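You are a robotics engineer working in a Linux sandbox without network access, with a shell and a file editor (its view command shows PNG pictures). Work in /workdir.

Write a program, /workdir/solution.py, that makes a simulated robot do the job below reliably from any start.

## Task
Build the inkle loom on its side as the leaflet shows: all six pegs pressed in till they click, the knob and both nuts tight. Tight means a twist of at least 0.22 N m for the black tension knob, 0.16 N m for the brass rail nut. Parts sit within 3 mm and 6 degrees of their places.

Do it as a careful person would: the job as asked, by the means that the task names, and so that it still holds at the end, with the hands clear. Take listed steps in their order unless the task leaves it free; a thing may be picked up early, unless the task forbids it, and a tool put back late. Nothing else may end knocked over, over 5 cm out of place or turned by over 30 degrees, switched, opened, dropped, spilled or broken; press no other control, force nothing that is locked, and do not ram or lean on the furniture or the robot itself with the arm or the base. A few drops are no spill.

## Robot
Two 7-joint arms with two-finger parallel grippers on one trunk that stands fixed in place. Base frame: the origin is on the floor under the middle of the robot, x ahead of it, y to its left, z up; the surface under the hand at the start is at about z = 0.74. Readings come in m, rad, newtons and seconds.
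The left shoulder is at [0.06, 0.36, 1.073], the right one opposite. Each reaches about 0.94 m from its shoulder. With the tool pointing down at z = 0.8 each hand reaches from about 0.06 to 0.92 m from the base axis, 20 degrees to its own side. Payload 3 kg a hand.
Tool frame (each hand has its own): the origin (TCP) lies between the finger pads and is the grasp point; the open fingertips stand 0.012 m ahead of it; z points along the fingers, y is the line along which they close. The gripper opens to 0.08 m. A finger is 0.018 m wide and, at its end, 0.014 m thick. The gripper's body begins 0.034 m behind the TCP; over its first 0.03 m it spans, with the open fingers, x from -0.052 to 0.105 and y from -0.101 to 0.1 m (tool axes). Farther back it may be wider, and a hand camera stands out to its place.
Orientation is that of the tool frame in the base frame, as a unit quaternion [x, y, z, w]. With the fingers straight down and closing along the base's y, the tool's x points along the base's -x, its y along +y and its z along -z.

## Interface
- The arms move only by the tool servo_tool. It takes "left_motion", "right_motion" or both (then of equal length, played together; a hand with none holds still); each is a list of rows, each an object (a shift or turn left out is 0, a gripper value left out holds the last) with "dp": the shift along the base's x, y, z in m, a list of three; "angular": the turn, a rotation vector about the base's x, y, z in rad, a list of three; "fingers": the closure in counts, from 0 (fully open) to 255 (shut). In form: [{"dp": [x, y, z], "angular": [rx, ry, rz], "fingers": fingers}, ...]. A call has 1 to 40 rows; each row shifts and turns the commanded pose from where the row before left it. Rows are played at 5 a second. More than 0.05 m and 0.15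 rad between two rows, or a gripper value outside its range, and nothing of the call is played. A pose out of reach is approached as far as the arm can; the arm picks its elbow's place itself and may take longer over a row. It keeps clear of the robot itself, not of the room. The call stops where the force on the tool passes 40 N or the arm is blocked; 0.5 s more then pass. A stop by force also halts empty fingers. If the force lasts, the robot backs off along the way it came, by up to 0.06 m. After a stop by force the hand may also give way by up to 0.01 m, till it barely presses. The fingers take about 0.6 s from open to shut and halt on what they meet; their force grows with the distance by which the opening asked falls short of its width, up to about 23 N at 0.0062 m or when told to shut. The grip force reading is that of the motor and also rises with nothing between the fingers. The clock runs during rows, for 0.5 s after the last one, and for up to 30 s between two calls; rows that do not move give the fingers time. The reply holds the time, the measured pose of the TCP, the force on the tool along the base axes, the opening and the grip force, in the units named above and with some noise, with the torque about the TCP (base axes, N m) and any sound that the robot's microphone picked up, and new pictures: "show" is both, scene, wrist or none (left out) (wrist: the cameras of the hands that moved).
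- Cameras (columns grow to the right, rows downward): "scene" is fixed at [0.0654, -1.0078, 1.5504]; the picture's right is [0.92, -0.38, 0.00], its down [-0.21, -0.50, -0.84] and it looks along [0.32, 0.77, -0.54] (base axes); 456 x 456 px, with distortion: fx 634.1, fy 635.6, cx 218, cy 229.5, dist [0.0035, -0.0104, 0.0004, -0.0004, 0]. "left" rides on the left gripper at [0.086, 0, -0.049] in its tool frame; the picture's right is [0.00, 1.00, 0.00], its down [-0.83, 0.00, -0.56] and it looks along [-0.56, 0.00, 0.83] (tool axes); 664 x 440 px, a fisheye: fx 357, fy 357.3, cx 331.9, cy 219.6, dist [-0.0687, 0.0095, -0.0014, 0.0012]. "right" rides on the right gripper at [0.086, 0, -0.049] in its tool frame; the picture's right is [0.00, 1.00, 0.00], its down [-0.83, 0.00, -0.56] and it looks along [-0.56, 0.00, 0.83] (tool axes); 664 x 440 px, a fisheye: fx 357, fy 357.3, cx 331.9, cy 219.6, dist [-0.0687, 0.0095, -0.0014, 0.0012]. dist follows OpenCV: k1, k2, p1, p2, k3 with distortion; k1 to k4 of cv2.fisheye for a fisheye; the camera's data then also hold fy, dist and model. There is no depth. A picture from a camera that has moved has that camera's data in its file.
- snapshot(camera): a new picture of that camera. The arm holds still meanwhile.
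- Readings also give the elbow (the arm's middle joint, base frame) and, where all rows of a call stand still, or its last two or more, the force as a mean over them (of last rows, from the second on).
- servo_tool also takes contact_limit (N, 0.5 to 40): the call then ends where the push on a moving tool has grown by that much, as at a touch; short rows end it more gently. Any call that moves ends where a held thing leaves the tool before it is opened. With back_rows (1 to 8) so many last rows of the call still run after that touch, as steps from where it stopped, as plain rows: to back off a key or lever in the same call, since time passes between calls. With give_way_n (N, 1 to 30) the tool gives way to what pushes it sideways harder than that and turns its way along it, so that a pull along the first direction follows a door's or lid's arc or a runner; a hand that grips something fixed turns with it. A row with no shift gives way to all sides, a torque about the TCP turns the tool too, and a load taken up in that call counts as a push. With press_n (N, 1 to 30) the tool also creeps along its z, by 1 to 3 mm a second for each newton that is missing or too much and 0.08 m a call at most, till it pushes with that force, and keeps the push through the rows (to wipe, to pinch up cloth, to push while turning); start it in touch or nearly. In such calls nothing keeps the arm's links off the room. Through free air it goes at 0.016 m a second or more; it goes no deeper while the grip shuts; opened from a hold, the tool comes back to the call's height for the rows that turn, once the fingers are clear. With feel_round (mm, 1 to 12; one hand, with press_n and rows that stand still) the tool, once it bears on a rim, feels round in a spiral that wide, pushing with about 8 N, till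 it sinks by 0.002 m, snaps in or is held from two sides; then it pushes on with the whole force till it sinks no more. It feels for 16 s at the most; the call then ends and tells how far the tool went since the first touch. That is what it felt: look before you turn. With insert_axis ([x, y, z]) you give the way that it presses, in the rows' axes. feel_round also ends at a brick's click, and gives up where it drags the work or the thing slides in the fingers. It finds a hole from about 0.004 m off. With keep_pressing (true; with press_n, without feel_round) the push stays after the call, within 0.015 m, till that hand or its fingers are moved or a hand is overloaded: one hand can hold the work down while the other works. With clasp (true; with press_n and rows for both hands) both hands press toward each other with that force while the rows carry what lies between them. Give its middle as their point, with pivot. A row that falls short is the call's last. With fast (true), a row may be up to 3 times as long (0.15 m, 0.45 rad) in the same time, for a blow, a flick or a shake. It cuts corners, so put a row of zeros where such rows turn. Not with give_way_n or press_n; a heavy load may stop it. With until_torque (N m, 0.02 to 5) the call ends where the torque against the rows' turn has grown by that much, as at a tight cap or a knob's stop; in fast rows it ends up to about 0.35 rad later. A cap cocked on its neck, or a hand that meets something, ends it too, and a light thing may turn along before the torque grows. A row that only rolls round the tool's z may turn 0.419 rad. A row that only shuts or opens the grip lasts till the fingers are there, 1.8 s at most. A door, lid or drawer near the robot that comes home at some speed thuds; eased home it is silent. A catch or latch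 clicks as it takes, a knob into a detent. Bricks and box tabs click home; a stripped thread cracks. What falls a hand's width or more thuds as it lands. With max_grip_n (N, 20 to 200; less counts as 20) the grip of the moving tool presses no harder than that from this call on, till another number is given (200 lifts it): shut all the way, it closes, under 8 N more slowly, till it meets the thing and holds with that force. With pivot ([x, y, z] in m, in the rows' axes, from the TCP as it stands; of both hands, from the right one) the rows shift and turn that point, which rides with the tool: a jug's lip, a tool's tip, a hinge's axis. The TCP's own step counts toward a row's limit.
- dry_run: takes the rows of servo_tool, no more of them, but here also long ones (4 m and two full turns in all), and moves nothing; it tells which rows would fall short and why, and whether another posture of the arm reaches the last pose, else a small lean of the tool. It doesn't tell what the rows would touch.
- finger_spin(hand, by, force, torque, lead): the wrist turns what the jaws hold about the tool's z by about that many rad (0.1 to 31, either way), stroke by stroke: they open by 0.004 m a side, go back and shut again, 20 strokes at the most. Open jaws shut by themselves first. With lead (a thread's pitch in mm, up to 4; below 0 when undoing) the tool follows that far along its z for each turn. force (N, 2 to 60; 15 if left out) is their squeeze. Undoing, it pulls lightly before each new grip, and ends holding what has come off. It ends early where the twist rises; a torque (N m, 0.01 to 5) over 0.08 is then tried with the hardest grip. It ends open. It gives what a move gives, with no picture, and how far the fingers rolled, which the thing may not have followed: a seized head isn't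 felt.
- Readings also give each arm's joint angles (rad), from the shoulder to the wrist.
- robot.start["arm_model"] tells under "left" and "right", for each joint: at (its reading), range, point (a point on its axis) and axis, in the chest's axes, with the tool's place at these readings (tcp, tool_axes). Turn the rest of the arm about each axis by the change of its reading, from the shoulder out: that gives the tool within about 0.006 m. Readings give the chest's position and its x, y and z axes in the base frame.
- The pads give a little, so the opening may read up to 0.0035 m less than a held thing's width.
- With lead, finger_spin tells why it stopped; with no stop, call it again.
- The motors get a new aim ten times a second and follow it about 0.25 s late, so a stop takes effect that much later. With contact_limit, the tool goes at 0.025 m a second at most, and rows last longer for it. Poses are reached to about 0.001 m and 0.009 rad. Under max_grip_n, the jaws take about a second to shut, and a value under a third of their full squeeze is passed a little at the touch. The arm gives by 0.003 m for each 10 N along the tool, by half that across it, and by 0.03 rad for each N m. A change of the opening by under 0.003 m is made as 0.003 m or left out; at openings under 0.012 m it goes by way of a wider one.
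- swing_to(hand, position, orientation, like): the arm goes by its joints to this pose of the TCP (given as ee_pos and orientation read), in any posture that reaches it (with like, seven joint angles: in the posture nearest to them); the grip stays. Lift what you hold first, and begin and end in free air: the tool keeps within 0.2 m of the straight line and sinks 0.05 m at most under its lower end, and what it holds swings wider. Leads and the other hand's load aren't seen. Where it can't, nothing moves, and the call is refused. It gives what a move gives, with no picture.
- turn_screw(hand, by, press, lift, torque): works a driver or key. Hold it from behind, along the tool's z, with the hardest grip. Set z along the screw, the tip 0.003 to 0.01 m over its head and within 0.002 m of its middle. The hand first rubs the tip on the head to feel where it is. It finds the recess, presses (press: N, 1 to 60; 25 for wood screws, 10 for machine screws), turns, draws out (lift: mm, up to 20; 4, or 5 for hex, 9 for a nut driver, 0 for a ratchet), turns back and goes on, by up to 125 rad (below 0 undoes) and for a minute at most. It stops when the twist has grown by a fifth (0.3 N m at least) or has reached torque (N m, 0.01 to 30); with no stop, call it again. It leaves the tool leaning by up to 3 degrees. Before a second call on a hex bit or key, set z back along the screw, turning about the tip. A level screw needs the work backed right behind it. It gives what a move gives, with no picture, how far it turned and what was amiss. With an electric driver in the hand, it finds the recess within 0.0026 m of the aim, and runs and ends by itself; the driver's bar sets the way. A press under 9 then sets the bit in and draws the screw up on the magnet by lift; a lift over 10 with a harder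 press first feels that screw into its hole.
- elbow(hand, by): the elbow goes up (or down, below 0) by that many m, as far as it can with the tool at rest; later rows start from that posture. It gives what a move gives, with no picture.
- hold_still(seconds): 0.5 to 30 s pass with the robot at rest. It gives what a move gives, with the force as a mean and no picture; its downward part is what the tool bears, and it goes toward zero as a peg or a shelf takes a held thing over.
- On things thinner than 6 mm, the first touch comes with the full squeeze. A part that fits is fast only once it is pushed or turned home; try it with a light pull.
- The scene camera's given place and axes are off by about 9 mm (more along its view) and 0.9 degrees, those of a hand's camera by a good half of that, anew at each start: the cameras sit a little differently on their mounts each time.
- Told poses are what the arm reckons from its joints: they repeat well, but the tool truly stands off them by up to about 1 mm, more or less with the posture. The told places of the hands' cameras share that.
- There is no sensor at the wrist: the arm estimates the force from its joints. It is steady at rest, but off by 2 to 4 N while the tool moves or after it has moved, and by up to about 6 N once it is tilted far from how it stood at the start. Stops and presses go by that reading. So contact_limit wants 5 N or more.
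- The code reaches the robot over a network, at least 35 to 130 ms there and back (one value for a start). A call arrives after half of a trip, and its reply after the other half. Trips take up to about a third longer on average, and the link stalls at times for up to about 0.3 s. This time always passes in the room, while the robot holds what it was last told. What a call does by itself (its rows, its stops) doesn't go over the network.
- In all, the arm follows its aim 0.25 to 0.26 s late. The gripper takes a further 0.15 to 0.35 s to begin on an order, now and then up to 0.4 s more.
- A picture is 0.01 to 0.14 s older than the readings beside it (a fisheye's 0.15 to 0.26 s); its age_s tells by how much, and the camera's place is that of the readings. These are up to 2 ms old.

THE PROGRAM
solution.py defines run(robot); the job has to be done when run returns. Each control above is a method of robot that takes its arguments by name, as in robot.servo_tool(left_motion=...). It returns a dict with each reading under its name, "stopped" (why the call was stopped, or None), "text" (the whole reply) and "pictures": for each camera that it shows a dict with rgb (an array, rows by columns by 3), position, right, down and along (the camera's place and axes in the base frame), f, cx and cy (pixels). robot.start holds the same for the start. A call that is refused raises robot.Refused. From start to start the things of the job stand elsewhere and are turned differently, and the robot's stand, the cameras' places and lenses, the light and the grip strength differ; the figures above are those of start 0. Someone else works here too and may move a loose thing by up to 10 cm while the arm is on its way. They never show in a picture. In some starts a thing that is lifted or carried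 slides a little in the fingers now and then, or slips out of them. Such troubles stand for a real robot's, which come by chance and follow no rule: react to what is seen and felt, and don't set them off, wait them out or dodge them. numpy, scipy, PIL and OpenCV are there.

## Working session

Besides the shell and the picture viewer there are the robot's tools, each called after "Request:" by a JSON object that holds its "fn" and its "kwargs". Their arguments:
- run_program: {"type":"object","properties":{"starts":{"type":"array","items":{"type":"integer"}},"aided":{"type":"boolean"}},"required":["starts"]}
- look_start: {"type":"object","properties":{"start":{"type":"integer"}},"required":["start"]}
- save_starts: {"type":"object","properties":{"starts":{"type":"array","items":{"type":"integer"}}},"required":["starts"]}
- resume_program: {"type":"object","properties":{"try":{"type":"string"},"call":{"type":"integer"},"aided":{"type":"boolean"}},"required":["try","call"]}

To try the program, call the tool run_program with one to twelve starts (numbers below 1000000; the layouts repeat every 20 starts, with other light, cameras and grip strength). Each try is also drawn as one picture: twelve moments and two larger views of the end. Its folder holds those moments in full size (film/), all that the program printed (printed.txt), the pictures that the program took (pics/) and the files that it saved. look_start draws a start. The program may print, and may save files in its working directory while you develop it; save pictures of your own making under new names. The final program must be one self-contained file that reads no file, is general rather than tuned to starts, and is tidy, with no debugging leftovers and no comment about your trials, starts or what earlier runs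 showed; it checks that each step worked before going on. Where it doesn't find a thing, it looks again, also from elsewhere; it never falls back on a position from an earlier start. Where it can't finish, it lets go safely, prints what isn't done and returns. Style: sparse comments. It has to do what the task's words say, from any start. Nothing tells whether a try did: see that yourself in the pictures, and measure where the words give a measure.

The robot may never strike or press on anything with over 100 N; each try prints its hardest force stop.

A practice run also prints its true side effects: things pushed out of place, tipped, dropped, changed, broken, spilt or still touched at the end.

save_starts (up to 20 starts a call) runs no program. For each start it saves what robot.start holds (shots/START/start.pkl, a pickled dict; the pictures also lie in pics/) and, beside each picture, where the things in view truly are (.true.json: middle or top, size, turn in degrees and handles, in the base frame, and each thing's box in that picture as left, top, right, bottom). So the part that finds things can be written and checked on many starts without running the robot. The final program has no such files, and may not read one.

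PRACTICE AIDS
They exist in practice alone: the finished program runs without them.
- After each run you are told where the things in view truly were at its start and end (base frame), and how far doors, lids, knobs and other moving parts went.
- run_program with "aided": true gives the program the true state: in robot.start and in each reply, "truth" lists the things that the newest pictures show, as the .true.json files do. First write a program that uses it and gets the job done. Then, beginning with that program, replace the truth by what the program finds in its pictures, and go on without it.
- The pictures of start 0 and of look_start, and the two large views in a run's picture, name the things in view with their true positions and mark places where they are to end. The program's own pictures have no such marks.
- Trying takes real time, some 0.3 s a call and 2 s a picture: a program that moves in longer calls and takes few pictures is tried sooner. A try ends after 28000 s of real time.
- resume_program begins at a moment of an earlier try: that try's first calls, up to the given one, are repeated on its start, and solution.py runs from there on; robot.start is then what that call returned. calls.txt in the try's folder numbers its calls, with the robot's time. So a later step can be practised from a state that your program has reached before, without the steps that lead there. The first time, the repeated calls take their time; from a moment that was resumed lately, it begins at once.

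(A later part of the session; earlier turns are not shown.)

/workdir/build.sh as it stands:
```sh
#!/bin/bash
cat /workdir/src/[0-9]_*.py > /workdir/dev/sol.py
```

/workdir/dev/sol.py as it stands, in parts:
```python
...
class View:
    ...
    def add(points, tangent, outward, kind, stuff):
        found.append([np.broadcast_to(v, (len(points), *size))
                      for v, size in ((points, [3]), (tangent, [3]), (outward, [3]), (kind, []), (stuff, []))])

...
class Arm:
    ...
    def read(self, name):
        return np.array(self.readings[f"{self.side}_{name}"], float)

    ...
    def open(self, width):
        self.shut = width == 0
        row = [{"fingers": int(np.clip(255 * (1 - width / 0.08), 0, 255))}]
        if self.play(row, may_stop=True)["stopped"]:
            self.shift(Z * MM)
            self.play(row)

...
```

```bash
cd /workdir; sed -n 1,270p src/7_job.py
```

```text
# ---------------------------------------------------------------- handling parts

YAWS = np.radians(np.arange(0, 360, 15))
PITCHES = (0, -0.2, 0.25, -0.4, 0.5, -0.55, 0.65, 0.78, 0.9)
LIFTS = np.array([4, 5.5, 7, 8.5, 10, 11.5, 13]) * MM
ABOUT_FACE, UPSIDE_DOWN = pose(axes=rot(Z * np.pi)), pose(axes=DOWN)
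# Heights in mm of a part's origin over the frame: where it meets its seat, and where it ends.
Seat = namedtuple("Seat", "at entry home")
# local is the part's pose in the tool's frame; lean is the hand's tilt at which it would stand upright.
Grasp = namedtuple("Grasp", "arm hand local lean merit")


def girth(part):
    return 2 * part.shape.solids[0].half[1]


def gape(part):
    return girth(part) + 0.013


def stroke(part):
    return girth(part), gape(part)


def rise(hand):
    """The steepest way up in the plane of the fingers."""
    return unit(Z - hand[2, 1] * hand[:3, 1])


def upright(local, axes, point):
    """The hand's pose, turned as little as may be from the axes, that holds a part upright at the point."""
    axes = turn_onto(axes @ local[:3, 2], Z) @ axes
    return pose(point - axes @ local[:3, 3], axes)


def round_grips(part):
    """Ways to take a round part: the lean, the part's pose and the hand's poses."""
    either_way = part.shape in (WASHER, SLEEVE)
    for T in (part.T, part.T @ UPSIDE_DOWN)[:1 + either_way]:
        axis = T[:3, 2]
        if either_way and axis[2] < -0.1:
            continue
        heights = ({PEG: [-10], SLEEVE: [25]} if axis[2] > 0.7 else {PEG: [-14, -42, -68], SLEEVE: [15]}).get(part.shape, [0])
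        for height, yaws in product(heights, [YAWS] if length(axis[:2]) < 0.01 else [[heading(axis)], [heading(-axis)]]):
            tilt = np.arctan2(axis @ rot(Z * yaws[0])[:, 0], axis[2])
            for pitch in {*PITCHES, np.clip(tilt, min(PITCHES), max(PITCHES)).round(3)} if height > -20 else (0, -0.2, 0.25):
                yield wrap(pitch - tilt), T, [pose(apply(T, Z * height * MM), hand_axes(yaw, pitch)) for yaw in yaws]


def rail_grips(rail):
    """Ways to take the rail; a grip off its middle counts as a lean, too."""
    T = rail.T if rail.axis[2] > 0 else rail.T @ UPSIDE_DOWN
    roll = np.arcsin(T[2, 1])
    for offset, lean in product(np.arange(0, 125, 5) * MM, np.arange(0, max(abs(roll) - 0.05, 0.01), 0.08)):
        middle = T @ pose(axes=rot(-X * np.copysign(lean, roll)))
        yield lean + 4 * offset, T, [middle @ turn @ pose(side * offset * X) @ UPSIDE_DOWN
                                     for turn, side in product((pose(), ABOUT_FACE), (-1, 1))]


def awkwardness(grasp):
    return abs(grasp.lean - np.clip(grasp.lean, min(PITCHES), max(PITCHES))) + 0.2 * abs(grasp.lean) - 0.3 * grasp.merit


class Handler(Bench):
    """Picks parts up and sets them down."""

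    def seated(self, seat, height):
        return self.frame.T @ pose(np.array([*seat.at, height]) * MM)

    def height(self, part):
        return (part.position[2] - self.frame.position[2]) / MM

    def seat_pose(self, arm, part, local, seat):
        """The best pose for putting the part on its seat, and its merit."""
        T = self.seated(seat, max(seat.home, seat.entry - 25))
        if part is self.rail:
            poses = [T @ inverse(local), T @ ABOUT_FACE @ inverse(local)]
        else:
            poses = [upright(local, hand_axes(yaw), T[:3, 3]) for yaw in YAWS]
        merit = self.rate(arm, poses, stroke(part), part)
        best = np.argmax([m + (m > 0) * 0.1 * (1 + T[:3, 1] @ arm.T[:3, 1]) for m, T in zip(merit, poses)])
        return poses[best], merit[best]

    def grasps(self, part):
        """Each arm's best grasp, in one list for each lean, the least lean first."""
        ways = rail_grips(part) if part is self.rail else round_grips(part)
        highest = {WASHER: 13, RAIL: 10}.get(part.shape, 11.5) * MM
        for lean, T, hands in sorted(ways, key=lambda way: abs(way[0])):
            found = []
            for arm in self.arms:
                for lift in LIFTS[(LIFTS <= highest) & (LIFTS * abs(hands[0][2, 0]) < 6.5 * MM)]:
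                    poses = [shifted(hand, rise(hand) * lift) for hand in hands]
                    merit = self.rate(arm, poses, stroke(part), part)
                    if merit.max() > 0:
                        hand = poses[merit.argmax()]
                        merit = min(merit.max(), 1) - 80 * lift - length(part.position - arm.chain.shoulder)
                        found.append(Grasp(arm, hand, inverse(hand) @ T, lean, merit))
                        break
            yield found

    def fetch(self, part, seat):
        """Takes the part in a grasp from which it can go on its seat, setting it down between if need be."""
        if part.parent in self.arms:
            return part.parent
        for _ in range(6):
            if part.parent is None:
                self.find(part)
            options = []
            for grasps in self.grasps(part):
                options += grasps
                fitting = [grasp for grasp in grasps
                           if part.shape not in THREADS or (part.axis[2] > 0.9999 and abs(grasp.lean) < 0.01)]
                merits = [self.seat_pose(grasp.arm, part, grasp.local, seat)[1] for grasp in fitting]
                ranked = [(grasp.merit + min(merit, 1), grasp) for grasp, merit in zip(fitting, merits) if merit > 0]
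                if ranked:
                    return self.pick(part, max(ranked, key=lambda pair: pair[0])[1])
            if options and part is not self.rail:
                self.lay(self.pick(part, min(options, key=awkwardness)), seat)
            else:
                self.make_room(part)
        raise Trouble(f"the {part.shape.name} won't stand upright")

    def pick(self, part, grasp):
        arm, hand, up, others = grasp.arm, grasp.hand, rise(grasp.hand), self.others(part)
        part.put(hand @ grasp.local, part.parent)
        arm.open(gape(part))
        facing = wrap(heading(np.cross(hand[:3, 1], Z)) - heading(part.position - arm.chain.shoulder))
        yaw = facing - np.copysign(np.pi / 2, facing)
        side = self.look(arm, part.position, *((0.23, yaw, 0.4) if part is self.rail else (0.16, yaw, -0.1)))
        if part.parent is self.holder:
            self.sight(self.holder, side)
            hand = part.T @ inverse(grasp.local)
        self.travel(arm, shifted(hand, up * 0.055))
        views, seen = [side, self.snap(arm)], part.copy()
        turn = (0, 0, 2) if part is self.rail else (2, 2, 2) if abs(part.axis[2]) < 0.9999 else (0, 0, 0)
        fit(seen, views, others, (3, 3, 3, *turn), (10, 6, 4, 2))
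        if min(quality(seen, view, others) for view in views) < 0.22:
            raise Trouble(f"the {part.shape.name} is not where it was")
        self.raise_out(seen)
        slew = rot(Z * rotvec(seen.T[:3, :3] @ part.T[:3, :3].T)[2])
        hand = pose(hand[:3, 3] + seen.position - part.position, slew @ hand[:3, :3])
        part.put(seen.T, part.parent)
        above = shifted(hand, up * 0.014)
        arm.creep(above)
        arm.settle(above)
        shallow = part is self.washer and grasp.local[2, 3] > 0.008
        if arm.lower(0.014 + 4 * MM * shallow, 0.003, up):
            hand = shifted(hand, up * ((arm.T - hand)[:3, 3] @ up + 0.5 * MM))
        for _ in range(3):
            arm.settle(hand)
            local = inverse(arm.T) @ part.T
            arm.open(0)
            excess = arm.opening - girth(part)
            if -4 * MM < excess < 2.5 * MM:
                break
            arm.open(gape(part))
            hand = shifted(hand, up * np.copysign(MM, excess))
        else:
            raise Trouble(f"the fingers missed the {part.shape.name}")
        self.taken_from = Thing(part.shape, part.local, part.parent)
        long_way = local[:3, 0 if part is self.rail else 2]
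        local = pose(local[:3, 3] * [1, 0, 1], turn_onto(long_way, long_way * [1, 0, 1]) @ local[:3, :3])
        arm.load = part.put(arm.T @ local, arm)
        arm.shift(Z * 0.025, 0.006)
        return arm

    def release(self, arm, parent=None):
        part, arm.load = arm.load, None
        part.put(part.T, parent)
        arm.open(gape(part))

    def set_down(self, arm, goal, parent=None):
        self.travel(arm, shifted(goal, Z * 0.015))
        arm.settle(shifted(goal, Z * 0.015))
        if arm.lower(0.018, 0.003):
            arm.shift(Z * MM)
        self.release(arm, parent)
        arm.shift(Z * 0.04, 0.01)

    def put_back(self, arm):
        if arm.load:
            self.set_down(arm, self.taken_from.T @ inverse(arm.load.local), self.taken_from.parent)

    def lay(self, arm, seat):
        """Sets the load down on a free spot of the board as upright as the hand can; a tall part else on its side."""
        part = arm.load
        lean = np.arctan2(part.local[0, 2], -part.local[2, 2])
        limit = {PEG: -1, SLEEVE: 0.2}.get(part.shape, np.pi)
        tilts = [(wrap(pitch - lean), pitch) for pitch in {*PITCHES, np.clip(lean, min(PITCHES), max(PITCHES))}]
        tilts.sort(key=lambda pair: abs(pair[0]) if abs(pair[0]) < limit else 1 + abs(abs(pair[0]) - np.pi / 2))
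        users = [user for user in self.arms if self.seat_pose(user, part, shifted(UPSIDE_DOWN, Z * LIFTS[0]), seat)[1] > 0]
        spots = apply(self.board.T, [(x, y, 0) for x in np.arange(-0.06, 0.13, 0.02) for y in np.arange(-0.33, 0.34, 0.02)])
        free = Scene(self.others(self.floor, part)).distances(spots + 0.005 * Z).min(0)
        far = np.max([np.min([length((spots - user.chain.shoulder)[:, :2]) for user in group], 0)
                      for group in (users or self.arms, [arm])], 0)
        order = np.argsort(0.5 * np.maximum(far - 0.68, 0) + 0.01 * length(spots - part.position) - np.minimum(free, 0.075))
        for (tilt, pitch), spot in product(tilts[:5], spots[order[:120:4]]):
            poses = []
            for yaw in YAWS:
                axes = hand_axes(yaw, pitch)
                points = apply(part.local, skin(part.shape)) @ axes.T
                poses.append(pose(spot - [*points.mean(0)[:2], points[:, 2].min() - 2 * MM], axes))
            merit = self.rate(arm, poses, stroke(part))
            if abs(tilt) > 0.45:
                ends = np.array([(T @ part.local)[:3, 2] for T in poses])
                merit = np.where(merit > 0, merit + 0.5 + 0.5 * ends @ unit(arm.chain.shoulder - spot), -1)
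            if merit.max() > 0:
                return self.set_down(arm, poses[merit.argmax()])
        raise Trouble(f"there is no room to set the {part.shape.name} down")

    def make_room(self, part):
        """Slides the frame away from a part that lies too close to it for the hand."""
        here, loom = self.frame.T, [thing for thing in self.things if self.frame in (thing, thing.parent)]
        around, beams = Scene(self.others(self.floor, part, *loom)), skin(Shape("beams", FRAME.solids[:4]), 0.012)
        points = apply(part.T, skin(part.shape, 0.02))
        rest = np.array([thing.position for thing in self.small if thing not in loom] + [part.position])
        tight = min(around.clearance(apply(here, beams)), 0.008) - MM
        touching = min(Scene([self.frame]).clearance(points), 0) - 0.004

        def moved(motion):
            middle = apply(here, LOOM.solids[0].centre)
            return pose(middle + [*motion[:2], 0], rot(Z * motion[2])) @ pose(-middle) @ here

        def room(motion):
            box = Scene([Thing(LOOM, moved(motion))])
            return (min(box.distances(points).min(), 0.06) + 0.3 * np.minimum(box.distances(rest), 0.07).sum()
                    - 0.05 * length(motion * [1, 1, 0.3]))

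        def free(T):
            on_board = abs(apply(inverse(self.board.T) @ T, LOOM.solids[0].centre)[:2]) < [0.09, 0.24]
            return (on_board.all() and around.clearance(apply(T, beams)) > tight
                    and Scene([Thing(FRAME, T)]).clearance(points) > touching)

        motions = np.mgrid[-0.1:0.11:0.01, -0.16:0.17:0.02, -0.45:0.46:0.075].reshape(3, -1).T
        gains = np.array([room(motion) for motion in motions]) - room(np.zeros(3))
        for motion in motions[np.argsort(-gains)][:(gains > 0.01).sum() * (points[:, 2].min() < FRAME_Z - 0.005)]:
            if all(free(moved(motion * share)) for share in np.linspace(1, 0.1, 10)):
                way = [moved(motion * share) for share in np.linspace(0, 1, 31)]
                grips = [self.hold(arm, way[::10], loom) for arm in self.arms]
                if all(grip is not None for grip in grips):
                    return self.slide(way, grips)
        raise Trouble(f"the fingers can't get at the {part.shape.name}")

    def hold(self, arm, way, loom):
        """A pose, in the frame's axes, from which the hand can lead its end of the frame: by the post, or by the rail."""
        end = np.sign(self.frame.T[1, 0] * arm.chain.shoulder[1])
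        x, z, yaws = (130, POST_TOP + 9, (0, np.pi)) if self.rail in loom else (160, POST_TOP - 5, YAWS)
        for pitch in (0, 0.25, -0.25):
            grips = [pose(np.array([end * x, 0, z]) * MM, hand_axes(yaw, pitch)) for yaw in yaws]
            merit = np.min([self.rate(arm, [T @ grip for grip in grips], (0.045,), *loom) for T in way], 0)
            if merit.max() > 0:
                return grips[merit.argmax()]

    def slide(self, way, grips):
        for arm, grip in zip(self.arms, grips):
            arm.open(0.045)
            (self.travel if arm is self.left else self.cross)(arm, shifted(self.frame.T @ grip, Z * 0.04))
            self.sight(self.frame, self.snap(arm))
            arm.creep(self.frame.T @ grip)
            arm.settle(self.frame.T @ grip)
        for arm in self.arms:
            arm.open(0)
        rows = {arm.side + "_motion": arm.rows([T @ inverse(way[0]) @ arm.T for T in way[1:]]) for arm in self.arms}
        self.left.call("servo_tool", contact_limit=25, **rows)
        self.frame.put(min(way, key=lambda T: length((T @ grips[0] - self.left.T)[:3, 3])))
        for arm in self.arms:
            arm.open(0.045)
        self.find_plate(self.frame)
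```

```bash
cd /workdir; sed -n 270,520p src/7_job.py
```

```text
# ---------------------------------------------------------------- the job

# Where to try next, in mm along the hand's x and y, when a part has missed its seat.
SEARCH = [(0, 0), (0, 0), (1.3, 0), (-1.3, 0), (0, 1.3), (0, -1.3), (2.6, 0), (-2.6, 0),
          (1.5, 1.5), (-1.5, -1.5), (1.5, -1.5), (-1.5, 1.5)]
SLIDES = (0, 2.5, 5, 7.5)
TRIES = 10
THREADS = {KNOB: (1.25, 0.28), NUT: (1.0, 0.2)}


class Job(Handler):
    def sight_load(self, arm, view, slack, drops=(0,)):
        """Follows the held part, which may have slid in the fingers; slack counts in its own axes."""
        part = arm.load
        seen = Thing(part.shape, pose(), part.copy())
        starts = [shifted(part.T, -Z * drop * MM) for drop in drops]
        if fit_best(seen, starts, [view], self.others(part), slack, (12, 7, 4, 2), lead=0.15) > 0.2:
            part.put(seen.T, arm)

    def approach(self, arm, seat):
        hand, merit = self.seat_pose(arm, arm.load, arm.load.local, seat)
        if merit < 0:
            raise Trouble(f"the {arm.load.shape.name} can't get to its seat in this grasp")
        self.travel(arm, shifted(hand, Z * (seat.entry + 22 - max(seat.home, seat.entry - 25)) * MM))

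    def engage(self, arm, seat):
        """Brings a round part over its seat and lowers it until it has entered."""
        part, clicks = arm.load, arm.clicks
        self.approach(arm, seat)
        across, hover = unit(arm.T[:3, 1] * [1, 1, 0]), 8 if part.shape is PEG else 4
        for k, (x, y) in enumerate(SEARCH):
            view, drops = self.snap(arm), SLIDES if k == 0 and part.shape is not PEG else (0,)
            if k < 2:
                self.sight_load(arm, view, (0.4 + 0.3 * k, 0.4 + 0.3 * k, 0.8, 1.5, 1.5, 0), drops)
            try:
                self.sight(self.frame, view)
            except Trouble:
                if k == 0:
                    raise
                # The frame has come up with the part, so the part is on it after all.
                arm.lower(hover * MM)
                return
            point = self.seated(seat, seat.entry + hover)[:3, 3] + (x * np.cross(across, Z) + y * across) * MM
            goal = upright(part.local, arm.T[:3, :3], point)
            arm.creep(goal)
            arm.settle(goal, apply(part.local, Z * skin(part.shape)[:, 2].min()))
            bears = arm.lower((hover + 7 + 3 * (part.shape is PEG)) * MM)
            # In its hole a peg yields to a push; beside the hole it does not.
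            if part.shape is PEG and (arm.clicks > clicks or not bears or arm.press(14) > 0.8 * MM):
                return
            if self.height(part) < seat.entry - 4:
                return
            if k == 0 and part.shape is not PEG:
                part.put(shifted(part.T, Z * MM * (seat.entry - self.height(part))), arm)
            arm.shift(Z * MM * hover)
        raise Trouble(f"the {part.shape.name} does not find its seat")

    def engage_rail(self, arm, seat):
        """Lowers the rail onto both studs. An end that misses tips it in the fingers, which shows."""
        rail, slack, hung = self.rail, (0.1, 0.5, 3, 0, 3, 0.5), np.ones(2)
        self.approach(arm, seat)
        for x, y in SEARCH[1:]:
            view = self.snap(arm)
            self.sight_load(arm, view, slack, SLIDES)
            self.sight(self.frame, view)
            T = self.seated(seat, seat.entry + 4)
            if T[:3, 0] @ rail.T[:3, 0] < 0:
                T = T @ ABOUT_FACE
            aside = y * hung
            goal = T @ pose(np.array([x, aside.mean(), 0]) * MM, rot(Z * (aside[1] - aside[0]) / 320)) @ inverse(rail.local)
            arm.creep(goal)
            arm.settle(goal, rail.local[:3, 3], 0.002)
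            arm.lower(0.011)
            self.sight_load(arm, self.snap(arm), slack)
            ends = apply(inverse(self.frame.T) @ rail.T, np.array([(*at, 0) for at in STUDS]) * MM)[:, 2] / MM
            hung = ends > seat.entry - 3
            if not hung.any():
                return
            arm.shift(Z * 0.025, 0.008)
        raise Trouble("the rail does not find its studs")

    def gauge(self, part, seat, view, least=0.25):
        """How many mm above its home the part stands on its seat, or None if it is not seen there."""
        self.sight(self.frame, view)
        seen = Thing(part.shape, pose(), self.frame)
        starts = [self.seated(seat, height) for height in np.arange(seat.home, min(seat.entry, seat.home + 13), 3)]
        slack = {PEG: (1.5, 1.5, 3, 2, 2, 0), RAIL: (0.4, 0.4, 3, 1, 3, 0.2)}.get(part.shape, (0.4, 0.4, 3, 1, 1, 0))
        if fit_best(seen, starts, [view], self.others(part), slack, (6, 4, 2)) > least:
            part.put(seen.T, self.frame)
            return self.height(part) - seat.home

    def inspect(self, arm, part, seat):
        arm.shift(Z * 0.05, 0.015)
        gap = self.gauge(part, seat, self.snap(arm))
        for yaw in (-0.9, 0.9):
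            if gap is None:
                gap = self.gauge(part, seat, self.look(arm, self.seated(seat, seat.home)[:3, 3], 0.18, yaw, 0.1))
        if gap is None:
            part.put(pose([*part.position[:2], BOARD_Z]))
            raise Trouble(f"the {part.shape.name} is not on its seat")
        return gap

    def straddle(self, part, seat, openings, above):
        """Puts a hand over a part that is on its seat, the TCP so many mm above the part's origin."""
        poses = [pose(part.position + Z * above * MM, hand_axes(yaw)) for yaw in YAWS]
        merit, arm = max(((self.rate(arm, poses, openings, part), arm) for arm in self.arms), key=lambda pair: pair[0].max())
        if merit.max() < 0:
            raise Trouble(f"no hand gets at the {part.shape.name}")
        goal = poses[merit.argmax()]
        arm.open(max(openings))
        self.travel(arm, shifted(goal, Z * 0.04))
        self.gauge(part, seat, self.snap(arm))
        goal[:2, 3] = part.position[:2]
        arm.creep(goal)
        arm.settle(goal)
        return arm

    def press_in(self, peg, seat):
        """Presses a peg home in the grip or, if that does not make it click, with the fingertips."""
        clicks = self.left.clicks + self.right.clicks
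        if peg.parent is not self.frame:
            arm = self.fetch(peg, seat)
            self.engage(arm, seat)
            if self.left.clicks + self.right.clicks == clicks:
                arm.press(17)
            self.release(arm, self.frame)
            arm.shift(Z * 0.03)
        if self.left.clicks + self.right.clicks == clicks:
            arm = self.straddle(peg, seat, (0,), 20)
            if not arm.lower(0.012 + (self.height(peg) - seat.home) * MM):
                peg.put(pose([*peg.position[:2], BOARD_Z]))
                raise Trouble("the peg is not in its hole")
            arm.press(32)
            gap = arm.T[2, 3] - 0.012 - self.seated(seat, seat.home)[2, 3]
            arm.shift(Z * 0.03)
            if self.left.clicks + self.right.clicks == clicks and gap > 1.5 * MM:
                raise Trouble("the peg is not home")

    def slip_on(self, part, seat):
        if part.parent is self.frame and self.height(part) < seat.home + 2:
            return
        arm = self.fetch(part, seat)
        (self.engage_rail if part is self.rail else self.engage)(arm, seat)
        drops = np.arange(0, self.height(part) - seat.home + 4, 2) * MM
        free = self.rate(arm, [shifted(arm.T, -Z * drop) for drop in drops], stroke(part), part) > 0
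        arm.lower(drops[np.cumprod(free).sum() - 1] * free[0], 0.003)
        if self.height(part) > seat.entry - (5 if part is self.rail else 15):
            raise Trouble(f"the {part.shape.name} sticks on its way down")
        self.release(arm, self.frame)
        if self.inspect(arm, part, seat) > 2:
            raise Trouble(f"the {part.shape.name} is not home")

    def screw_on(self, part, seat):
        lead, torque = THREADS[part.shape]
        if part.parent is self.frame:
            arm = self.straddle(part, seat, stroke(part), 4)
        else:
            arm = self.fetch(part, seat)
            self.engage(arm, seat)
            arm.lower(0.006)
            arm.load = None
            part.put(part.T, self.frame)
        for _ in range(8):
            stopped = arm.call("finger_spin", hand=arm.side, by=4 * np.pi, lead=lead, torque=torque)["stopped"]
            gap = self.gauge(part, seat, self.snap(arm))
            if gap is None:
                break
            arm.settle(pose(self.seated(seat, seat.home + gap + 4)[:3, 3], turn_onto(arm.T[:3, 2], -Z) @ arm.T[:3, :3]))
            if stopped and gap < 1.5:
                self.tighten(arm, part, seat)
                if self.inspect(arm, part, seat) < 2:
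                    return
                break
        self.inspect(arm, part, seat)
        raise Trouble(f"the {part.shape.name} is not tight")

    def tighten(self, arm, part, seat):
        """Turns on with the hardest grip until the frame turns along or the fingers must have slipped."""
        centre, start = self.seated(seat, 0)[:3, 3], heading(self.frame.T[:3, 0])
        rolls = [pose(centre, rot(-Z * turn)) @ pose(-centre) for turn in (0.04, 0.08)]
        arm.open(0)
        with suppress(Trouble):
            for _ in range(8):
                arm.play([{"angular": [0, 0, -0.02]}] * 4)
                self.sight(self.frame, self.snap(arm), *[roll @ self.frame.T for roll in rolls])
                if abs(wrap(heading(self.frame.T[:3, 0]) - start)) > 0.04:
                    break
        arm.open(gape(part))

    def steps(self):
        holes = sorted(HOLES, key=lambda at: -length(self.seated(Seat(at, 0, 0), 0)[:3, 3] - self.left.chain.shoulder))
        return [*[(self.press_in, peg, Seat(at, 91, 80)) for peg, at in zip(self.pegs, holes)],
                (self.slip_on, self.washer, Seat(BOLT, BOLT_TIP + 1.5, 1.5)),
                (self.slip_on, self.sleeve, Seat(BOLT, BOLT_TIP + 35, 38)),
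                (self.screw_on, self.knob, Seat(BOLT, BOLT_TIP + 11.5, 84.5)),
                (self.slip_on, self.rail, Seat((0, 0), STUD_TIP + 6, POST_TOP + 6)),
                *[(self.screw_on, nut, Seat(at, STUD_TIP + 11.5, POST_TOP + 23.5)) for nut, at in zip(self.nuts, STUDS)]]

    def recover(self, part, seat):
        """Sees where things are now. A load is put back, unless it was just the frame that had moved."""
        before = self.seated(seat, 0)
        self.find_plate(self.frame)
        if length((self.seated(seat, 0) - before)[:3, 3]) < 0.005:
            for arm in self.arms:
                self.put_back(arm)
        spot = self.seated(seat, seat.home)[:3, 3]
        if part.parent in (None, self.frame) and length((part.position - spot)[:2]) < 0.02:
            views = [self.look(self.nearest(spot), spot, 0.2, yaw, 0.1) for yaw in (-0.9, 0.9)]
            if None in [self.gauge(part, seat, view, 0.35) for view in views]:
                part.put(pose([*spot[:2], BOARD_Z]))
        if part.shape is PEG:
            self.count_pegs()

    def attempt(self, step, *task):
        for count in range(TRIES):
            try:
                if count and task:
                    self.recover(*task)
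                return step(*task)
            except self.mishaps as trouble:
                if count == TRIES - 1:
                    raise
                print(f"Trying again, as {trouble}.")

    def build(self):
        todo = [*self.pegs, self.washer, self.sleeve, self.knob, self.rail, *self.nuts]
        try:
            self.attempt(self.survey)
            for step, part, seat in self.steps():
                self.attempt(step, part, seat)
                part.put(self.seated(seat, seat.home), self.frame)
                todo.remove(part)
            print("The loom is built.")
        except self.mishaps as trouble:
            print(f"Giving up, as {trouble}. Not done: {', '.join(part.shape.name for part in todo)}.")
        for action, arm in product((self.put_back, self.put_back, self.park), self.arms):
            with suppress(*self.mishaps):
                action(arm)


def run(robot):
    Job(robot).build()
```

```bash
cd /workdir; cat dev/drive.py; cat dev/lg.sh; grep -n -i "force\b.*40\|stopped" runs/027_start12/log.txt | head -30
```

```text
import sys,os,pickle,time,traceback,json; sys.path.insert(0,'/workdir/dev')
import numpy as np, sol
from sol import *
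np.set_printoptions(precision=1,suppress=True,linewidth=200)
LOG=open('log.txt','w',buffering=1)
def log(*a): print(*a,file=LOG)
S={'depth':0,'n':0,'pic':0,'truth':[],'job':None}
NAMES={'peg':'warp peg','washer':'steel loom washer','sleeve':'dark tension sleeve','knob':'black tension knob','nut':'brass rail nut','rail':'dark side rail','frame':'loom frame','holder':'warp peg holder'}
MID={'peg':(0,0,-45.5),'knob':(0,0,-3),'nut':(0,0,-3),'frame':(0,71,42.5),'holder':(0,0,-9)}
def err(t):
    c=apply(t.T,np.array(MID.get(t.shape.name,(0,0,0)))*MM)
    L=[x for x in S['truth'] if x['name']==NAMES.get(t.shape.name)]
    if not L: return ''
    x=min(L,key=lambda x:length(c-x['centre']))
    return 'err%s tilt %.1f/%s'%((c-x['centre'])*1000,np.degrees(angle(t.axis,Z)),x['tilt'])
class Spy:
    def __init__(s,robot): s.r=robot; s.start=robot.start; s.Refused=robot.Refused
    def __getattr__(s,n):
        def f(**k):
            r=getattr(s.r,n)(**k); S['n']+=1
            if n=='snapshot': S['picture']=r['pictures'][k['camera']]; S['truth']=r.get('truth') or []; S['pic']+=1
            ind=' '*S['depth']
            if n=='dry_run':
                if 'fall short' in r['text']: log(ind,'DRY',r['text'][:200])
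                return r
            h=k.get('hand') or ('left' if 'left_motion' in k else 'right')
            extra=[l for l in r['text'].split('\n') if l.startswith(('heard','fingers rolled','strokes'))]
            shut=k.get(h+'_motion',[{}])[0].get('fingers')==255
            if n!='snapshot' and (shut or r.get('stopped') or extra or S.get('loud')):
                log(ind,'#%d'%S['n'],n,h,np.array(r[h+'_ee_pos'])*1000,'F',r[h+'_wrist_force'],'Tz',r[h+'_torque'][2],'w',r[h+'_width'],(r['stopped'] or '').replace('the force on the tool changed by as much as was asked','touch')[:70].split(';')[0],*extra)
            return r
        return f
def short(a):
    if isinstance(a,Thing): return a.shape.name
    if isinstance(a,Arm): return a.side
    if isinstance(a,Grasp): return '%s yaw%.2f pitch%.2f lean%.2f local%s m%.2f'%(a.arm.side,heading(np.cross(a.hand[:3,1],Z)),np.arcsin(a.hand[2,0]),a.lean,a.local[:3,3]*1000,a.merit)
    if isinstance(a,Seat): return str(a.at)
    if isinstance(a,(float,np.floating)): return '%.3f'%a
    if isinstance(a,(bool,np.bool_,int)): return str(a)
    return ''
def spy_on(cls,name,loud=False):
    if not hasattr(cls,name): return
    orig=getattr(cls,name)
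    def f(self,*a,**k):
        log(' '*S['depth']+name,*[x for x in map(short,a) if x],'[#%d p%d t%d]'%(S['n'],S['pic'],S['job'].left.readings['t'])); S['depth']+=1; was=S.get('loud'); S['loud']=loud or was
        try:
            r=orig(self,*a,**k)
            if r is not None and short(r) and not isinstance(r,Arm): log(' '*S['depth']+'->',short(r))
            return r
        except Trouble as e:
            if not getattr(e,'told',0): log(' '*S['depth']+'TROUBLE',e,'[#%d p%d]'%(S['n'],S['pic'])); e.told=1
            raise
        finally: S['depth']-=1; S['loud']=was
    setattr(cls,name,f)
def spy_fit(name):
    orig=getattr(sol,name)
    def f(thing,*a,**k):
        if S.get('infit'): return orig(thing,*a,**k)
        S['infit']=1; before=None if name=='recognise' else thing.T.copy()
        try: r=orig(thing,*a,**k)
        finally: S['infit']=0
        if name=='recognise': log(' '*S['depth']+'recognise',thing.name,'q%.2f'%r[1],r[0].position*1000,err(r[0]))
        elif length(thing.position-before[:3,3])<1e-6: log(' '*S['depth']+'q',thing.shape.name,'%.2f'%r)
        else: log(' '*S['depth']+name,thing.shape.name,'q%.2f'%r,'moved',(thing.position-before[:3,3])*1000,'turn',np.degrees(rotvec(thing.T[:3,:3]@before[:3,:3].T)) if name=='fit' else np.degrees(thing.axis[:2]),err(thing),'p%d'%S['pic'])
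        return r
    setattr(sol,name,f)
for n in ('fit','fit_best','recognise'): spy_fit(n)
for n in 'survey calibrate match find_plate examine find fetch pick lay set_down engage gauge straddle press_in slip_on screw_on recover fetch_rail mount_rail find_rail count_pegs engage_rail tighten make_room slide'.split(): spy_on(Job,n)
spy_on(Arm,'press',True); spy_on(Arm,'swing')
VIEWS=[]
snap0=Cell.snap
def snap(self,arm):
    v=snap0(self,arm)
    VIEWS.append(dict(n=S['pic'],picture=dict(S['picture'],rgb=cv2.imencode('.png',S['picture']['rgb'])[1]),T=v.fingers.T,opening=arm.opening,side=arm.side,truth=S['truth'],things=[(t.shape.name,t.T.copy(),t is arm.load) for t in self.things]))
    return v
Cell.snap=snap
def drive(robot,only=None,body=None):
    t0=time.time(); job=S['job']=Job(Spy(robot))
    if only:
        steps0=job.steps; job.steps=lambda:[steps0()[k] for k in only]
    try: (body or Job.build)(job)
    except Trouble as e: log('FAILED',e); print('FAILED')
    except Exception: log(traceback.format_exc()); print(traceback.format_exc()[-300:])
    pickle.dump(dict(views=VIEWS,lens={a.side:(a.lens.error,a.lens.grey) for a in job.arms}),open('views.pkl','wb'))
    log('END real %d s cpu %d s calls %d pics %d'%(time.time()-t0,time.process_time(),S['n'],S['pic']))
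#!/bin/bash
# lg.sh run start [from-pattern] [lines]
f=/workdir/runs/$(printf %03d $1)_start$2/log.txt
awk -v p="${3:-^(press_in|slip_on|screw_on|hang_rail|mount_rail)}" '$0~p{on=1} on' $f | grep -v "^  File\|^    r=\|~~~\|^ *q \|gauge\|-> True" | sed 's/servo_tool //; s/stopped in row/row/; s/ (\(left\|right\) hand)//; s/\[#\([0-9]*\) p\([0-9]*\) t[0-9]*\]/#\1p\2/; s/  */ /2g; s/turn \[-*0\. *-*0\. *-*0\.\]//' | cut -c1-150 | head -${4:-60}
54:   #119 servo_tool left [628.7 -82.1 848.5] F [1.0, -0.6, -0.5] Tz 0.25 w 0.0178 stopped in row 10 (left hand): touch
55:   #120 servo_tool left [628.4 -81.6 847.1] F [-0.8, -1.0, -0.6] Tz 0.18 w 0.0178 stopped in row 4 (left hand): touch
56:   #121 servo_tool left [628.6 -82.2 846.4] F [-0.3, -0.4, 1.1] Tz 0.18 w 0.0178 stopped in row 3 (left hand): touch
77:   #164 servo_tool left [546.9 -87.9 848. ] F [1.0, 0.1, -1.6] Tz 0.29 w 0.0178 stopped in row 9 (left hand): touch
78:   #165 servo_tool left [547.2 -88.5 846.9] F [0.8, 0.5, 0.2] Tz 0.31 w 0.0178 stopped in row 3 (left hand): touch
79:   #166 servo_tool left [547.2 -88.4 846.5] F [1.5, -0.9, -0.8] Tz 0.28 w 0.0178 stopped in row 3 (left hand): touch
107:   #223 servo_tool left [620.1  17.3 847.1] F [0.8, 0.5, -2.3] Tz 0.17 w 0.0182 stopped in row 10 (left hand): touch
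127:   #268 servo_tool left [484.3 -93.4 848.3] F [0.6, -1.1, -2.3] Tz 0.19 w 0.0178 stopped in row 9 (left hand): touch
147:   #305 servo_tool left [533.7  76.1 849.2] F [0.8, -0.2, 0.4] Tz 0.19 w 0.0182 stopped in row 9 (left hand): touch
148:   #306 servo_tool left [533.8  76.  849.2] F [0.7, 0.0, 0.8] Tz 0.19 w 0.0182 stopped in row 3 (left hand): touch
170:   #351 servo_tool left [470.9  71.  849.1] F [1.4, -0.5, 1.3] Tz 0.14 w 0.0178 stopped in row 8 (left hand): touch
171:   #352 servo_tool left [471.   71.1 847.6] F [1.1, -1.4, -1.2] Tz 0.06 w 0.0178 stopped in row 3 (left hand): touch
172:   #353 servo_tool left [470.8  71.  846.8] F [0.8, -0.7, 1.1] Tz 0.07 w 0.0178 stopped in row 4 (left hand): touch
194:    #398 servo_tool right [ 425.5 -272.   769.3] F [1.1, 0.9, 0.0] Tz -0.06 w 0.0451 stopped in row 6 (right hand): the force on the tool passed its limit 
195:    #399 servo_tool right [ 425.5 -272.2  769.3] F [1.2, 0.8, -0.8] Tz -0.04 w 0.0451 stopped in row 1 (right hand): touch
200:  #415 servo_tool right [ 522.1 -179.8  825.2] F [-0.8, 0.5, 0.5] Tz -0.04 w 0.0206 stopped in row 13 (right hand): the held thing left the tool
233:  #471 servo_tool right [ 521.7 -179.4  835.3] F [-0.1, -0.8, 1.5] Tz -0.04 w 0.0273 stopped in row 27 (right hand): touch
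234:  #472 servo_tool right [ 521.7 -179.4  835.3] F [-0.2, -0.8, 1.6] Tz -0.02 w 0.0273 stopped in row 1 (right hand): touch
255:   #519 servo_tool right [ 521.4 -179.   864.2] F [0.3, 1.1, -0.2] Tz -0.01 w 0.0367 stopped in row 6 (right hand): touch
256:   #520 servo_tool right [ 521.3 -179.   864.1] F [0.8, 1.5, 0.0] Tz 0.03 w 0.0367 stopped in row 1 (right hand): touch
257:  #521 servo_tool right [ 521.3 -179.   864.1] F [1.5, 0.9, -0.3] Tz 0.0 w 0.0367 stopped in row 3 (right hand): touch
341:   #684 servo_tool right [ 504.6 -274.1  910.3] F [-0.3, 0.5, 0.6] Tz -0.09 w 0.0 stopped in row 3 (right hand): the held thing left the tool heard: thud
367:   #741 servo_tool right [ 629.8 -209.6  882.5] F [0.2, -0.5, 0.6] Tz 0.03 w 0.0234 stopped in row 6 (right hand): touch
368:  #743 servo_tool right [ 629.8 -209.5  882.5] F [1.0, -0.9, 0.8] Tz 0.04 w 0.0234 stopped in row 3 (right hand): touch
433:   #848 servo_tool right [617.  104.2 881.6] F [-0.3, 2.5, 0.6] Tz -0.06 w 0.0234 stopped in row 6 (right hand): touch
434:  #850 servo_tool right [617.  104.2 881.6] F [-0.4, 2.3, 0.6] Tz -0.09 w 0.0234 stopped in row 3 (right hand): touch
```

```bash
cd /workdir; sed -n 178,215p runs/027_start12/log.txt | cut -c1-220; ls runs/027_start12; cat runs/027_start12/printed.txt; sed -n 392,402p runs/027_start12/calls.txt | cut -c1-300
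```

```text
    #358 servo_tool left [471.2  70.6 842.1] F [1.7, -1.2, 10.5] Tz 0.11 w 0.0178  heard: snap
    #359 servo_tool left [470.5  70.6 841.8] F [2.7, -1.8, 0.4] Tz 0.1 w 0.0178 
   -> 0.004
slip_on washer (-125, 113) [#361 p34 t404]
 fetch washer (-125, 113) [#361 p34 t404]
  find washer [#361 p34 t404]
   examine washer [#361 p34 t404]
    recognise washer q0.62 [ 424.6 -271.4  758.6] err[-0.4  1.6  0.6] tilt 0.0/0
    recognise sleeve q0.08 [ 514.7 -153.2  733.2] err[-115.3  200.8  -51.8] tilt 6.6/0
    recognise knob q0.52 [ 494.9 -271.6  761.1] err[-0.1  1.4  0.1] tilt 0.0/0
    recognise nut q0.71 [ 419.7 -317.5  761.1] err[-0.3  1.5  0.1] tilt 0.0/0
    -> True
  pick washer right yaw1.05 pitch0.00 lean-0.00 local[ 0.  0. 13.] m-0.66 [#376 p36 t425]
   fit washer q0.62 moved [-0.  -0.3 -0.6] turn [0. 0. 0.] err[-0.4  1.3  0. ] tilt 0.0/0 p38
   q washer 0.70
   q washer 0.56
    #398 servo_tool right [ 425.5 -272.   769.3] F [1.1, 0.9, 0.0] Tz -0.06 w 0.0451 stopped in row 6 (right hand): the force on the tool passed its limit 
    #399 servo_tool right [ 425.5 -272.2  769.3] F [1.2, 0.8, -0.8] Tz -0.04 w 0.0451 stopped in row 1 (right hand): touch
    #405 servo_tool right [ 424.5 -271.3  769.8] F [0.2, 0.0, -0.2] Tz 0.02 w 0.0304 
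 engage right (-125, 113) [#406 p38 t463]
  fit_best washer q0.21 moved [ 0.1  0.2 -0.1] turn [2.8 0.4] err[0.5 1.2 0.3] tilt 2.8/1 p39
  fit frame q0.72 moved [-1.3 -1.2  2.2] turn [ 0.   0.  -0.5] err[-0.8  1.1  0.2] tilt 0.0/0 p39
  #415 servo_tool right [ 522.1 -179.8  825.2] F [-0.8, 0.5, 0.5] Tz -0.04 w 0.0206 stopped in row 13 (right hand): the held thing left the tool
 TROUBLE the washer slipped out of the fingers [#415 p39]
recover washer (-125, 113) [#415 p39 t475]
 find_plate frame [#415 p39 t475]
  match frame [#422 p40 t482]
   fit frame q0.66 moved [ 3.4 -2.5  0.2] turn [ 0.   0.  -1.6] err[-1.4  3.1 -0.3] tilt 0.0/0 p40
   -> True
 gauge washer (-125, 113) 0.350 [#433 p42 t494]
  fit frame q0.82 moved [ 1.2 -1.3  0.2] turn [ 0.  -0.  -0.2] err[-0.2  2.  -0.2] tilt 0.0/0 p42
  fit_best washer q0.67 moved [-103.4 -133.5    0.9] turn [ 0.1 -0.1] err[-0.7  1.8  0.3] tilt 0.1/0 p42
  -> -0.557
 gauge washer (-125, 113) 0.350 [#433 p42 t494]
  fit frame q0.74 moved [-0.  -0.1  0.2] turn [0.  0.  0.1] err[-0.2  1.8  0.1] tilt 0.0/0 p42
  fit_best washer q0.69 moved [-103.3 -133.1    0.4] turn [ 0.1 -0.2] err[-0.7  2.1 -0.1] tilt 0.2/0 p42
  -> -1.109
slip_on washer (-125, 113) [#433 p42 t494]
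calls.txt
film
film.png
log.txt
pics
printed.txt
solution.py
views.pkl
Trying again, as the washer slipped out of the fingers.
Trying again, as the nut slipped out of the fingers.
The loom is built.
392 448.7 s servo_tool
393 449.5 s servo_tool
394 450.3 s servo_tool
395 451.1 s servo_tool
396 451.9 s servo_tool
397 452.7 s servo_tool
398 454.6 s servo_tool
399 455.6 s servo_tool
400 456.4 s servo_tool
401 457.2 s servo_tool
402 458.1 s servo_tool
```

```bash
cd /workdir; for d in runs/027_start*; do echo $d; cat $d/printed.txt | head -8; tail -1 $d/log.txt; done; grep -l "passed its limit" runs/02[4-7]*/log.txt; grep -h "passed its limit" runs/02[0-7]*/log.txt | cut -c1-200
```

```text
runs/027_start12
Trying again, as the washer slipped out of the fingers.
Trying again, as the nut slipped out of the fingers.
The loom is built.
END real 1730 s cpu 50 s calls 908 pics 116
runs/027_start15
Trying again, as the rail slipped out of the fingers.
Trying again, as the nut is not where it was.
The loom is built.
END real 1851 s cpu 44 s calls 977 pics 118
runs/027_start22
The loom is built.
END real 1875 s cpu 40 s calls 938 pics 108
runs/027_start23
The loom is built.
END real 1751 s cpu 48 s calls 971 pics 115
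runs/027_start24
The loom is built.
END real 1769 s cpu 40 s calls 915 pics 107
runs/027_start26
The loom is built.
END real 1612 s cpu 36 s calls 839 pics 101
runs/027_start27
Trying again, as the washer slipped out of the fingers.
The loom is built.
END real 1750 s cpu 38 s calls 889 pics 109
runs/027_start28
The loom is built.
END real 1728 s cpu 36 s calls 868 pics 105
runs/027_start30
The loom is built.
END real 1717 s cpu 37 s calls 871 pics 110
runs/027_start31
Trying again, as the knob is not where it was.
The loom is built.
END real 2075 s cpu 68 s calls 1076 pics 132
runs/027_start34
The loom is built.
END real 1904 s cpu 49 s calls 995 pics 111
runs/027_start9
Trying again, as the knob is not where it was.
Trying again, as the knob slipped out of the fingers.
The loom is built.
END real 1813 s cpu 48 s calls 975 pics 119
runs/025_start12/log.txt
runs/025_start3/log.txt
runs/027_start12/log.txt
    #247 servo_tool right [273.6 159.5 782.6] F [3.2, -0.7, -0.8] Tz -0.03 w 0.0 stopped in row 1 (right hand): the force on the tool passed its limit 
    #421 servo_tool left [ 408.2 -278.8  761.9] F [0.2, 1.3, 0.5] Tz -0.01 w 0.0401 stopped in row 1 (left hand): the force on the tool passed its limit a
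    #497 servo_tool right [ 425.  -271.5  769.2] F [-0.4, -0.6, 0.2] Tz -0.12 w 0.0451 stopped in row 6 (right hand): the force on the tool passed its limit 
    #500 servo_tool right [ 378.7 -177.   769.5] F [-2.0, -0.6, -1.4] Tz 0.22 w 0.0448 stopped in row 6 (right hand): the force on the tool passed its limit 
    #398 servo_tool right [ 425.5 -272.   769.3] F [1.1, 0.9, 0.0] Tz -0.06 w 0.0451 stopped in row 6 (right hand): the force on the tool passed its limit 
```

```bash
cd /workdir; ./build.sh; python3 -m pyflakes dev/sol.py 2>&1 | head; python3 - <<'E'
import re,ast
src=open('/workdir/dev/sol.py').read()
tree=ast.parse(src)
names=set()
for n in ast.walk(tree):
    if isinstance(n,(ast.FunctionDef,ast.ClassDef)): names.add(n.name)
    if isinstance(n,ast.Name) and isinstance(n.ctx,ast.Store): names.add(n.id)
    if isinstance(n,ast.Attribute) and isinstance(n.ctx,ast.Store): names.add(n.attr)
    if isinstance(n,ast.alias): names.add(n.asname or n.name)
    if isinstance(n,ast.arg): names.add(n.arg)
for n in sorted(names):
    if len(re.findall(r'\b'+n+r'\b',src))<2: print('once',n)
E
cat dev/ed.py; awk 'length>120{print FILENAME":"FNR": "length}' src/*.py | wc -l; awk 'length>120{print FILENAME":"FNR": "$0}' src/*.py
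```

```text
python3.13: No module named pyflakes
once TABLE_Z
def sub(p,*pairs):
    p='/workdir/'+p; s=open(p).read()
    for a,b in pairs:
        assert s.count(a)==1,(p,a,s.count(a))
        s=s.replace(a,b)
    open(p,'w').write(s)
def method(p,name,new):
    import re
    p='/workdir/'+p; s=open(p).read()
    m=re.search(r'^( *)def %s\(.*?(?=^\n(?:\n*)(?:\1def |\1@|class |def |# ---|[A-Z_]+ =)|\Z)'%name,s,re.S|re.M)
    open(p,'w').write(s[:m.start()]+new+s[m.end():])
31
src/2_shapes.py:68:     return Shape("fingers", [block((-9.5, 9.5), side * np.array([gap + inner, gap + outer]), z, "plain") for side in (-1, 1)
src/2_shapes.py:135:         self.axes, self.centre, self.half, self.round = (v[which] for v in (self.axes, self.centre, self.half, self.round))
src/3_vision.py:138:                 add(centre + r * half[0] + cap * half[2], np.cross(Z, r), r + cap, (side & face)[side | face] * CREASE, stuff)
src/3_vision.py:147:                     add(centre + (m + n) * half + tangent * along(tangent @ half), tangent, m + n, all(facing) * CREASE, stuff)
src/3_vision.py:194:     offset = steps[3:-3][best[1]] + np.clip((after - before) / (2 * (2 * peak - before - after) + 1e-9), -0.5, 0.5)[best]
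src/3_vision.py:219:                                        -pull @ camera[:3, :3], -np.cross(points - camera[:3, 3], pull) @ camera[:3, :3]]))
src/3_vision.py:259:         score = cv2.filter2D(chart, -1, np.float32(inner / inner.sum() - outer / outer.sum()), borderType=cv2.BORDER_CONSTANT)
src/3_vision.py:338:     seen = [[place for place, _ in blobs(view, shape, alike, guess[2]) if length(place - guess) < 0.05] for view in views]
src/3_vision.py:339:     pixels = [view.project(min(places, key=lambda place: length(place - guess), default=guess)) for view, places in zip(views, seen)]
src/3_vision.py:359:         groups.append([Thing(shape, pose(mouth - axes @ shape.bores[int(axes[2, 2] < 0)].centre, axes)) for axes in turns((0, 25, 180))])
src/4_arm.py:100:         return [pose(self.T[:3, 3] + s * shift, rot(s * turn) @ self.T[:3, :3]) for s in np.arange(1, count + 1) / count]
src/4_arm.py:140:         """Pushes down in steps until something clicks or the push has grown to the force. Tells how far it sank under load."""
src/5_cell.py:36:                 merit[k] = min(room[k], 0.7) + 40 * min(beside.clearance(fingers) - 2 * MM, beside.clearance(body) - 4 * MM, 15 * MM)
src/6_bench.py:53:             places = [(place, score - length(place - view.T[:3, 3])) for view in views for place, score in self.candidates(part, view)]
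src/6_bench.py:61:         poses = [pose([x, y, -0.01], turn) for x, y, turn in product(np.arange(0.18, 0.3, 0.006), np.arange(-0.16, 0.17, 0.01), turns)]
src/6_bench.py:84:         T, score = find_flat(plate.shape, views, z, np.radians(yaws), hidden, None if plate is self.board else self.within)
src/6_bench.py:86:         found = score > least and fit(plate.put(T), views, self.others(plate), (15, 15, 0.3, 0, 0, 4), (12, 8, 5, 3, 2)) > enough
src/6_bench.py:126:                       for view in views for place, score in self.candidates(thing, view) if length(place - target) < 0.14]
src/6_bench.py:145:             seen = sorted((recognise(part.shape, [view], place, self.others(part)) for place, _ in places), key=lambda pair: -pair[1])
src/6_bench.py:159:         standing = [peg for peg in full if fit(peg, views, self.others(*waiting), (1.5, 1.5, 1, 1, 1, 0), (4, 2)) > SEEN]
src/6_bench.py:170:                 views = [self.look(arm, rail.position, 0.25, ahead + yaw, pitch) for yaw, pitch in ((0, 0.6), (-1, 0.2))]
src/7_job.py:43:         heights = ({PEG: [-10], SLEEVE: [25]} if axis[2] > 0.7 else {PEG: [-14, -42, -68], SLEEVE: [15]}).get(part.shape, [0])
src/7_job.py:44:         for height, yaws in product(heights, [YAWS] if length(axis[:2]) < 0.01 else [[heading(axis)], [heading(-axis)]]):
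src/7_job.py:46:             for pitch in {*PITCHES, np.clip(tilt, min(PITCHES), max(PITCHES)).round(3)} if height > -20 else (0, -0.2, 0.25):
src/7_job.py:191:         users = [user for user in self.arms if self.seat_pose(user, part, shifted(UPSIDE_DOWN, Z * LIFTS[0]), seat)[1] > 0]
src/7_job.py:192:         spots = apply(self.board.T, [(x, y, 0) for x in np.arange(-0.06, 0.13, 0.02) for y in np.arange(-0.33, 0.34, 0.02)])
src/7_job.py:196:         order = np.argsort(0.5 * np.maximum(far - 0.68, 0) + 0.01 * length(spots - part.position) - np.minimum(free, 0.075))
src/7_job.py:245:         """A pose, in the frame's axes, from which the hand can lead its end of the frame: by the post, or by the rail."""
src/7_job.py:340:             goal = T @ pose(np.array([x, aside.mean(), 0]) * MM, rot(Z * (aside[1] - aside[0]) / 320)) @ inverse(rail.local)
src/7_job.py:376:         merit, arm = max(((self.rate(arm, poses, openings, part), arm) for arm in self.arms), key=lambda pair: pair[0].max())
src/7_job.py:467:                 *[(self.screw_on, nut, Seat(at, STUD_TIP + 11.5, POST_TOP + 23.5)) for nut, at in zip(self.nuts, STUDS)]]
```

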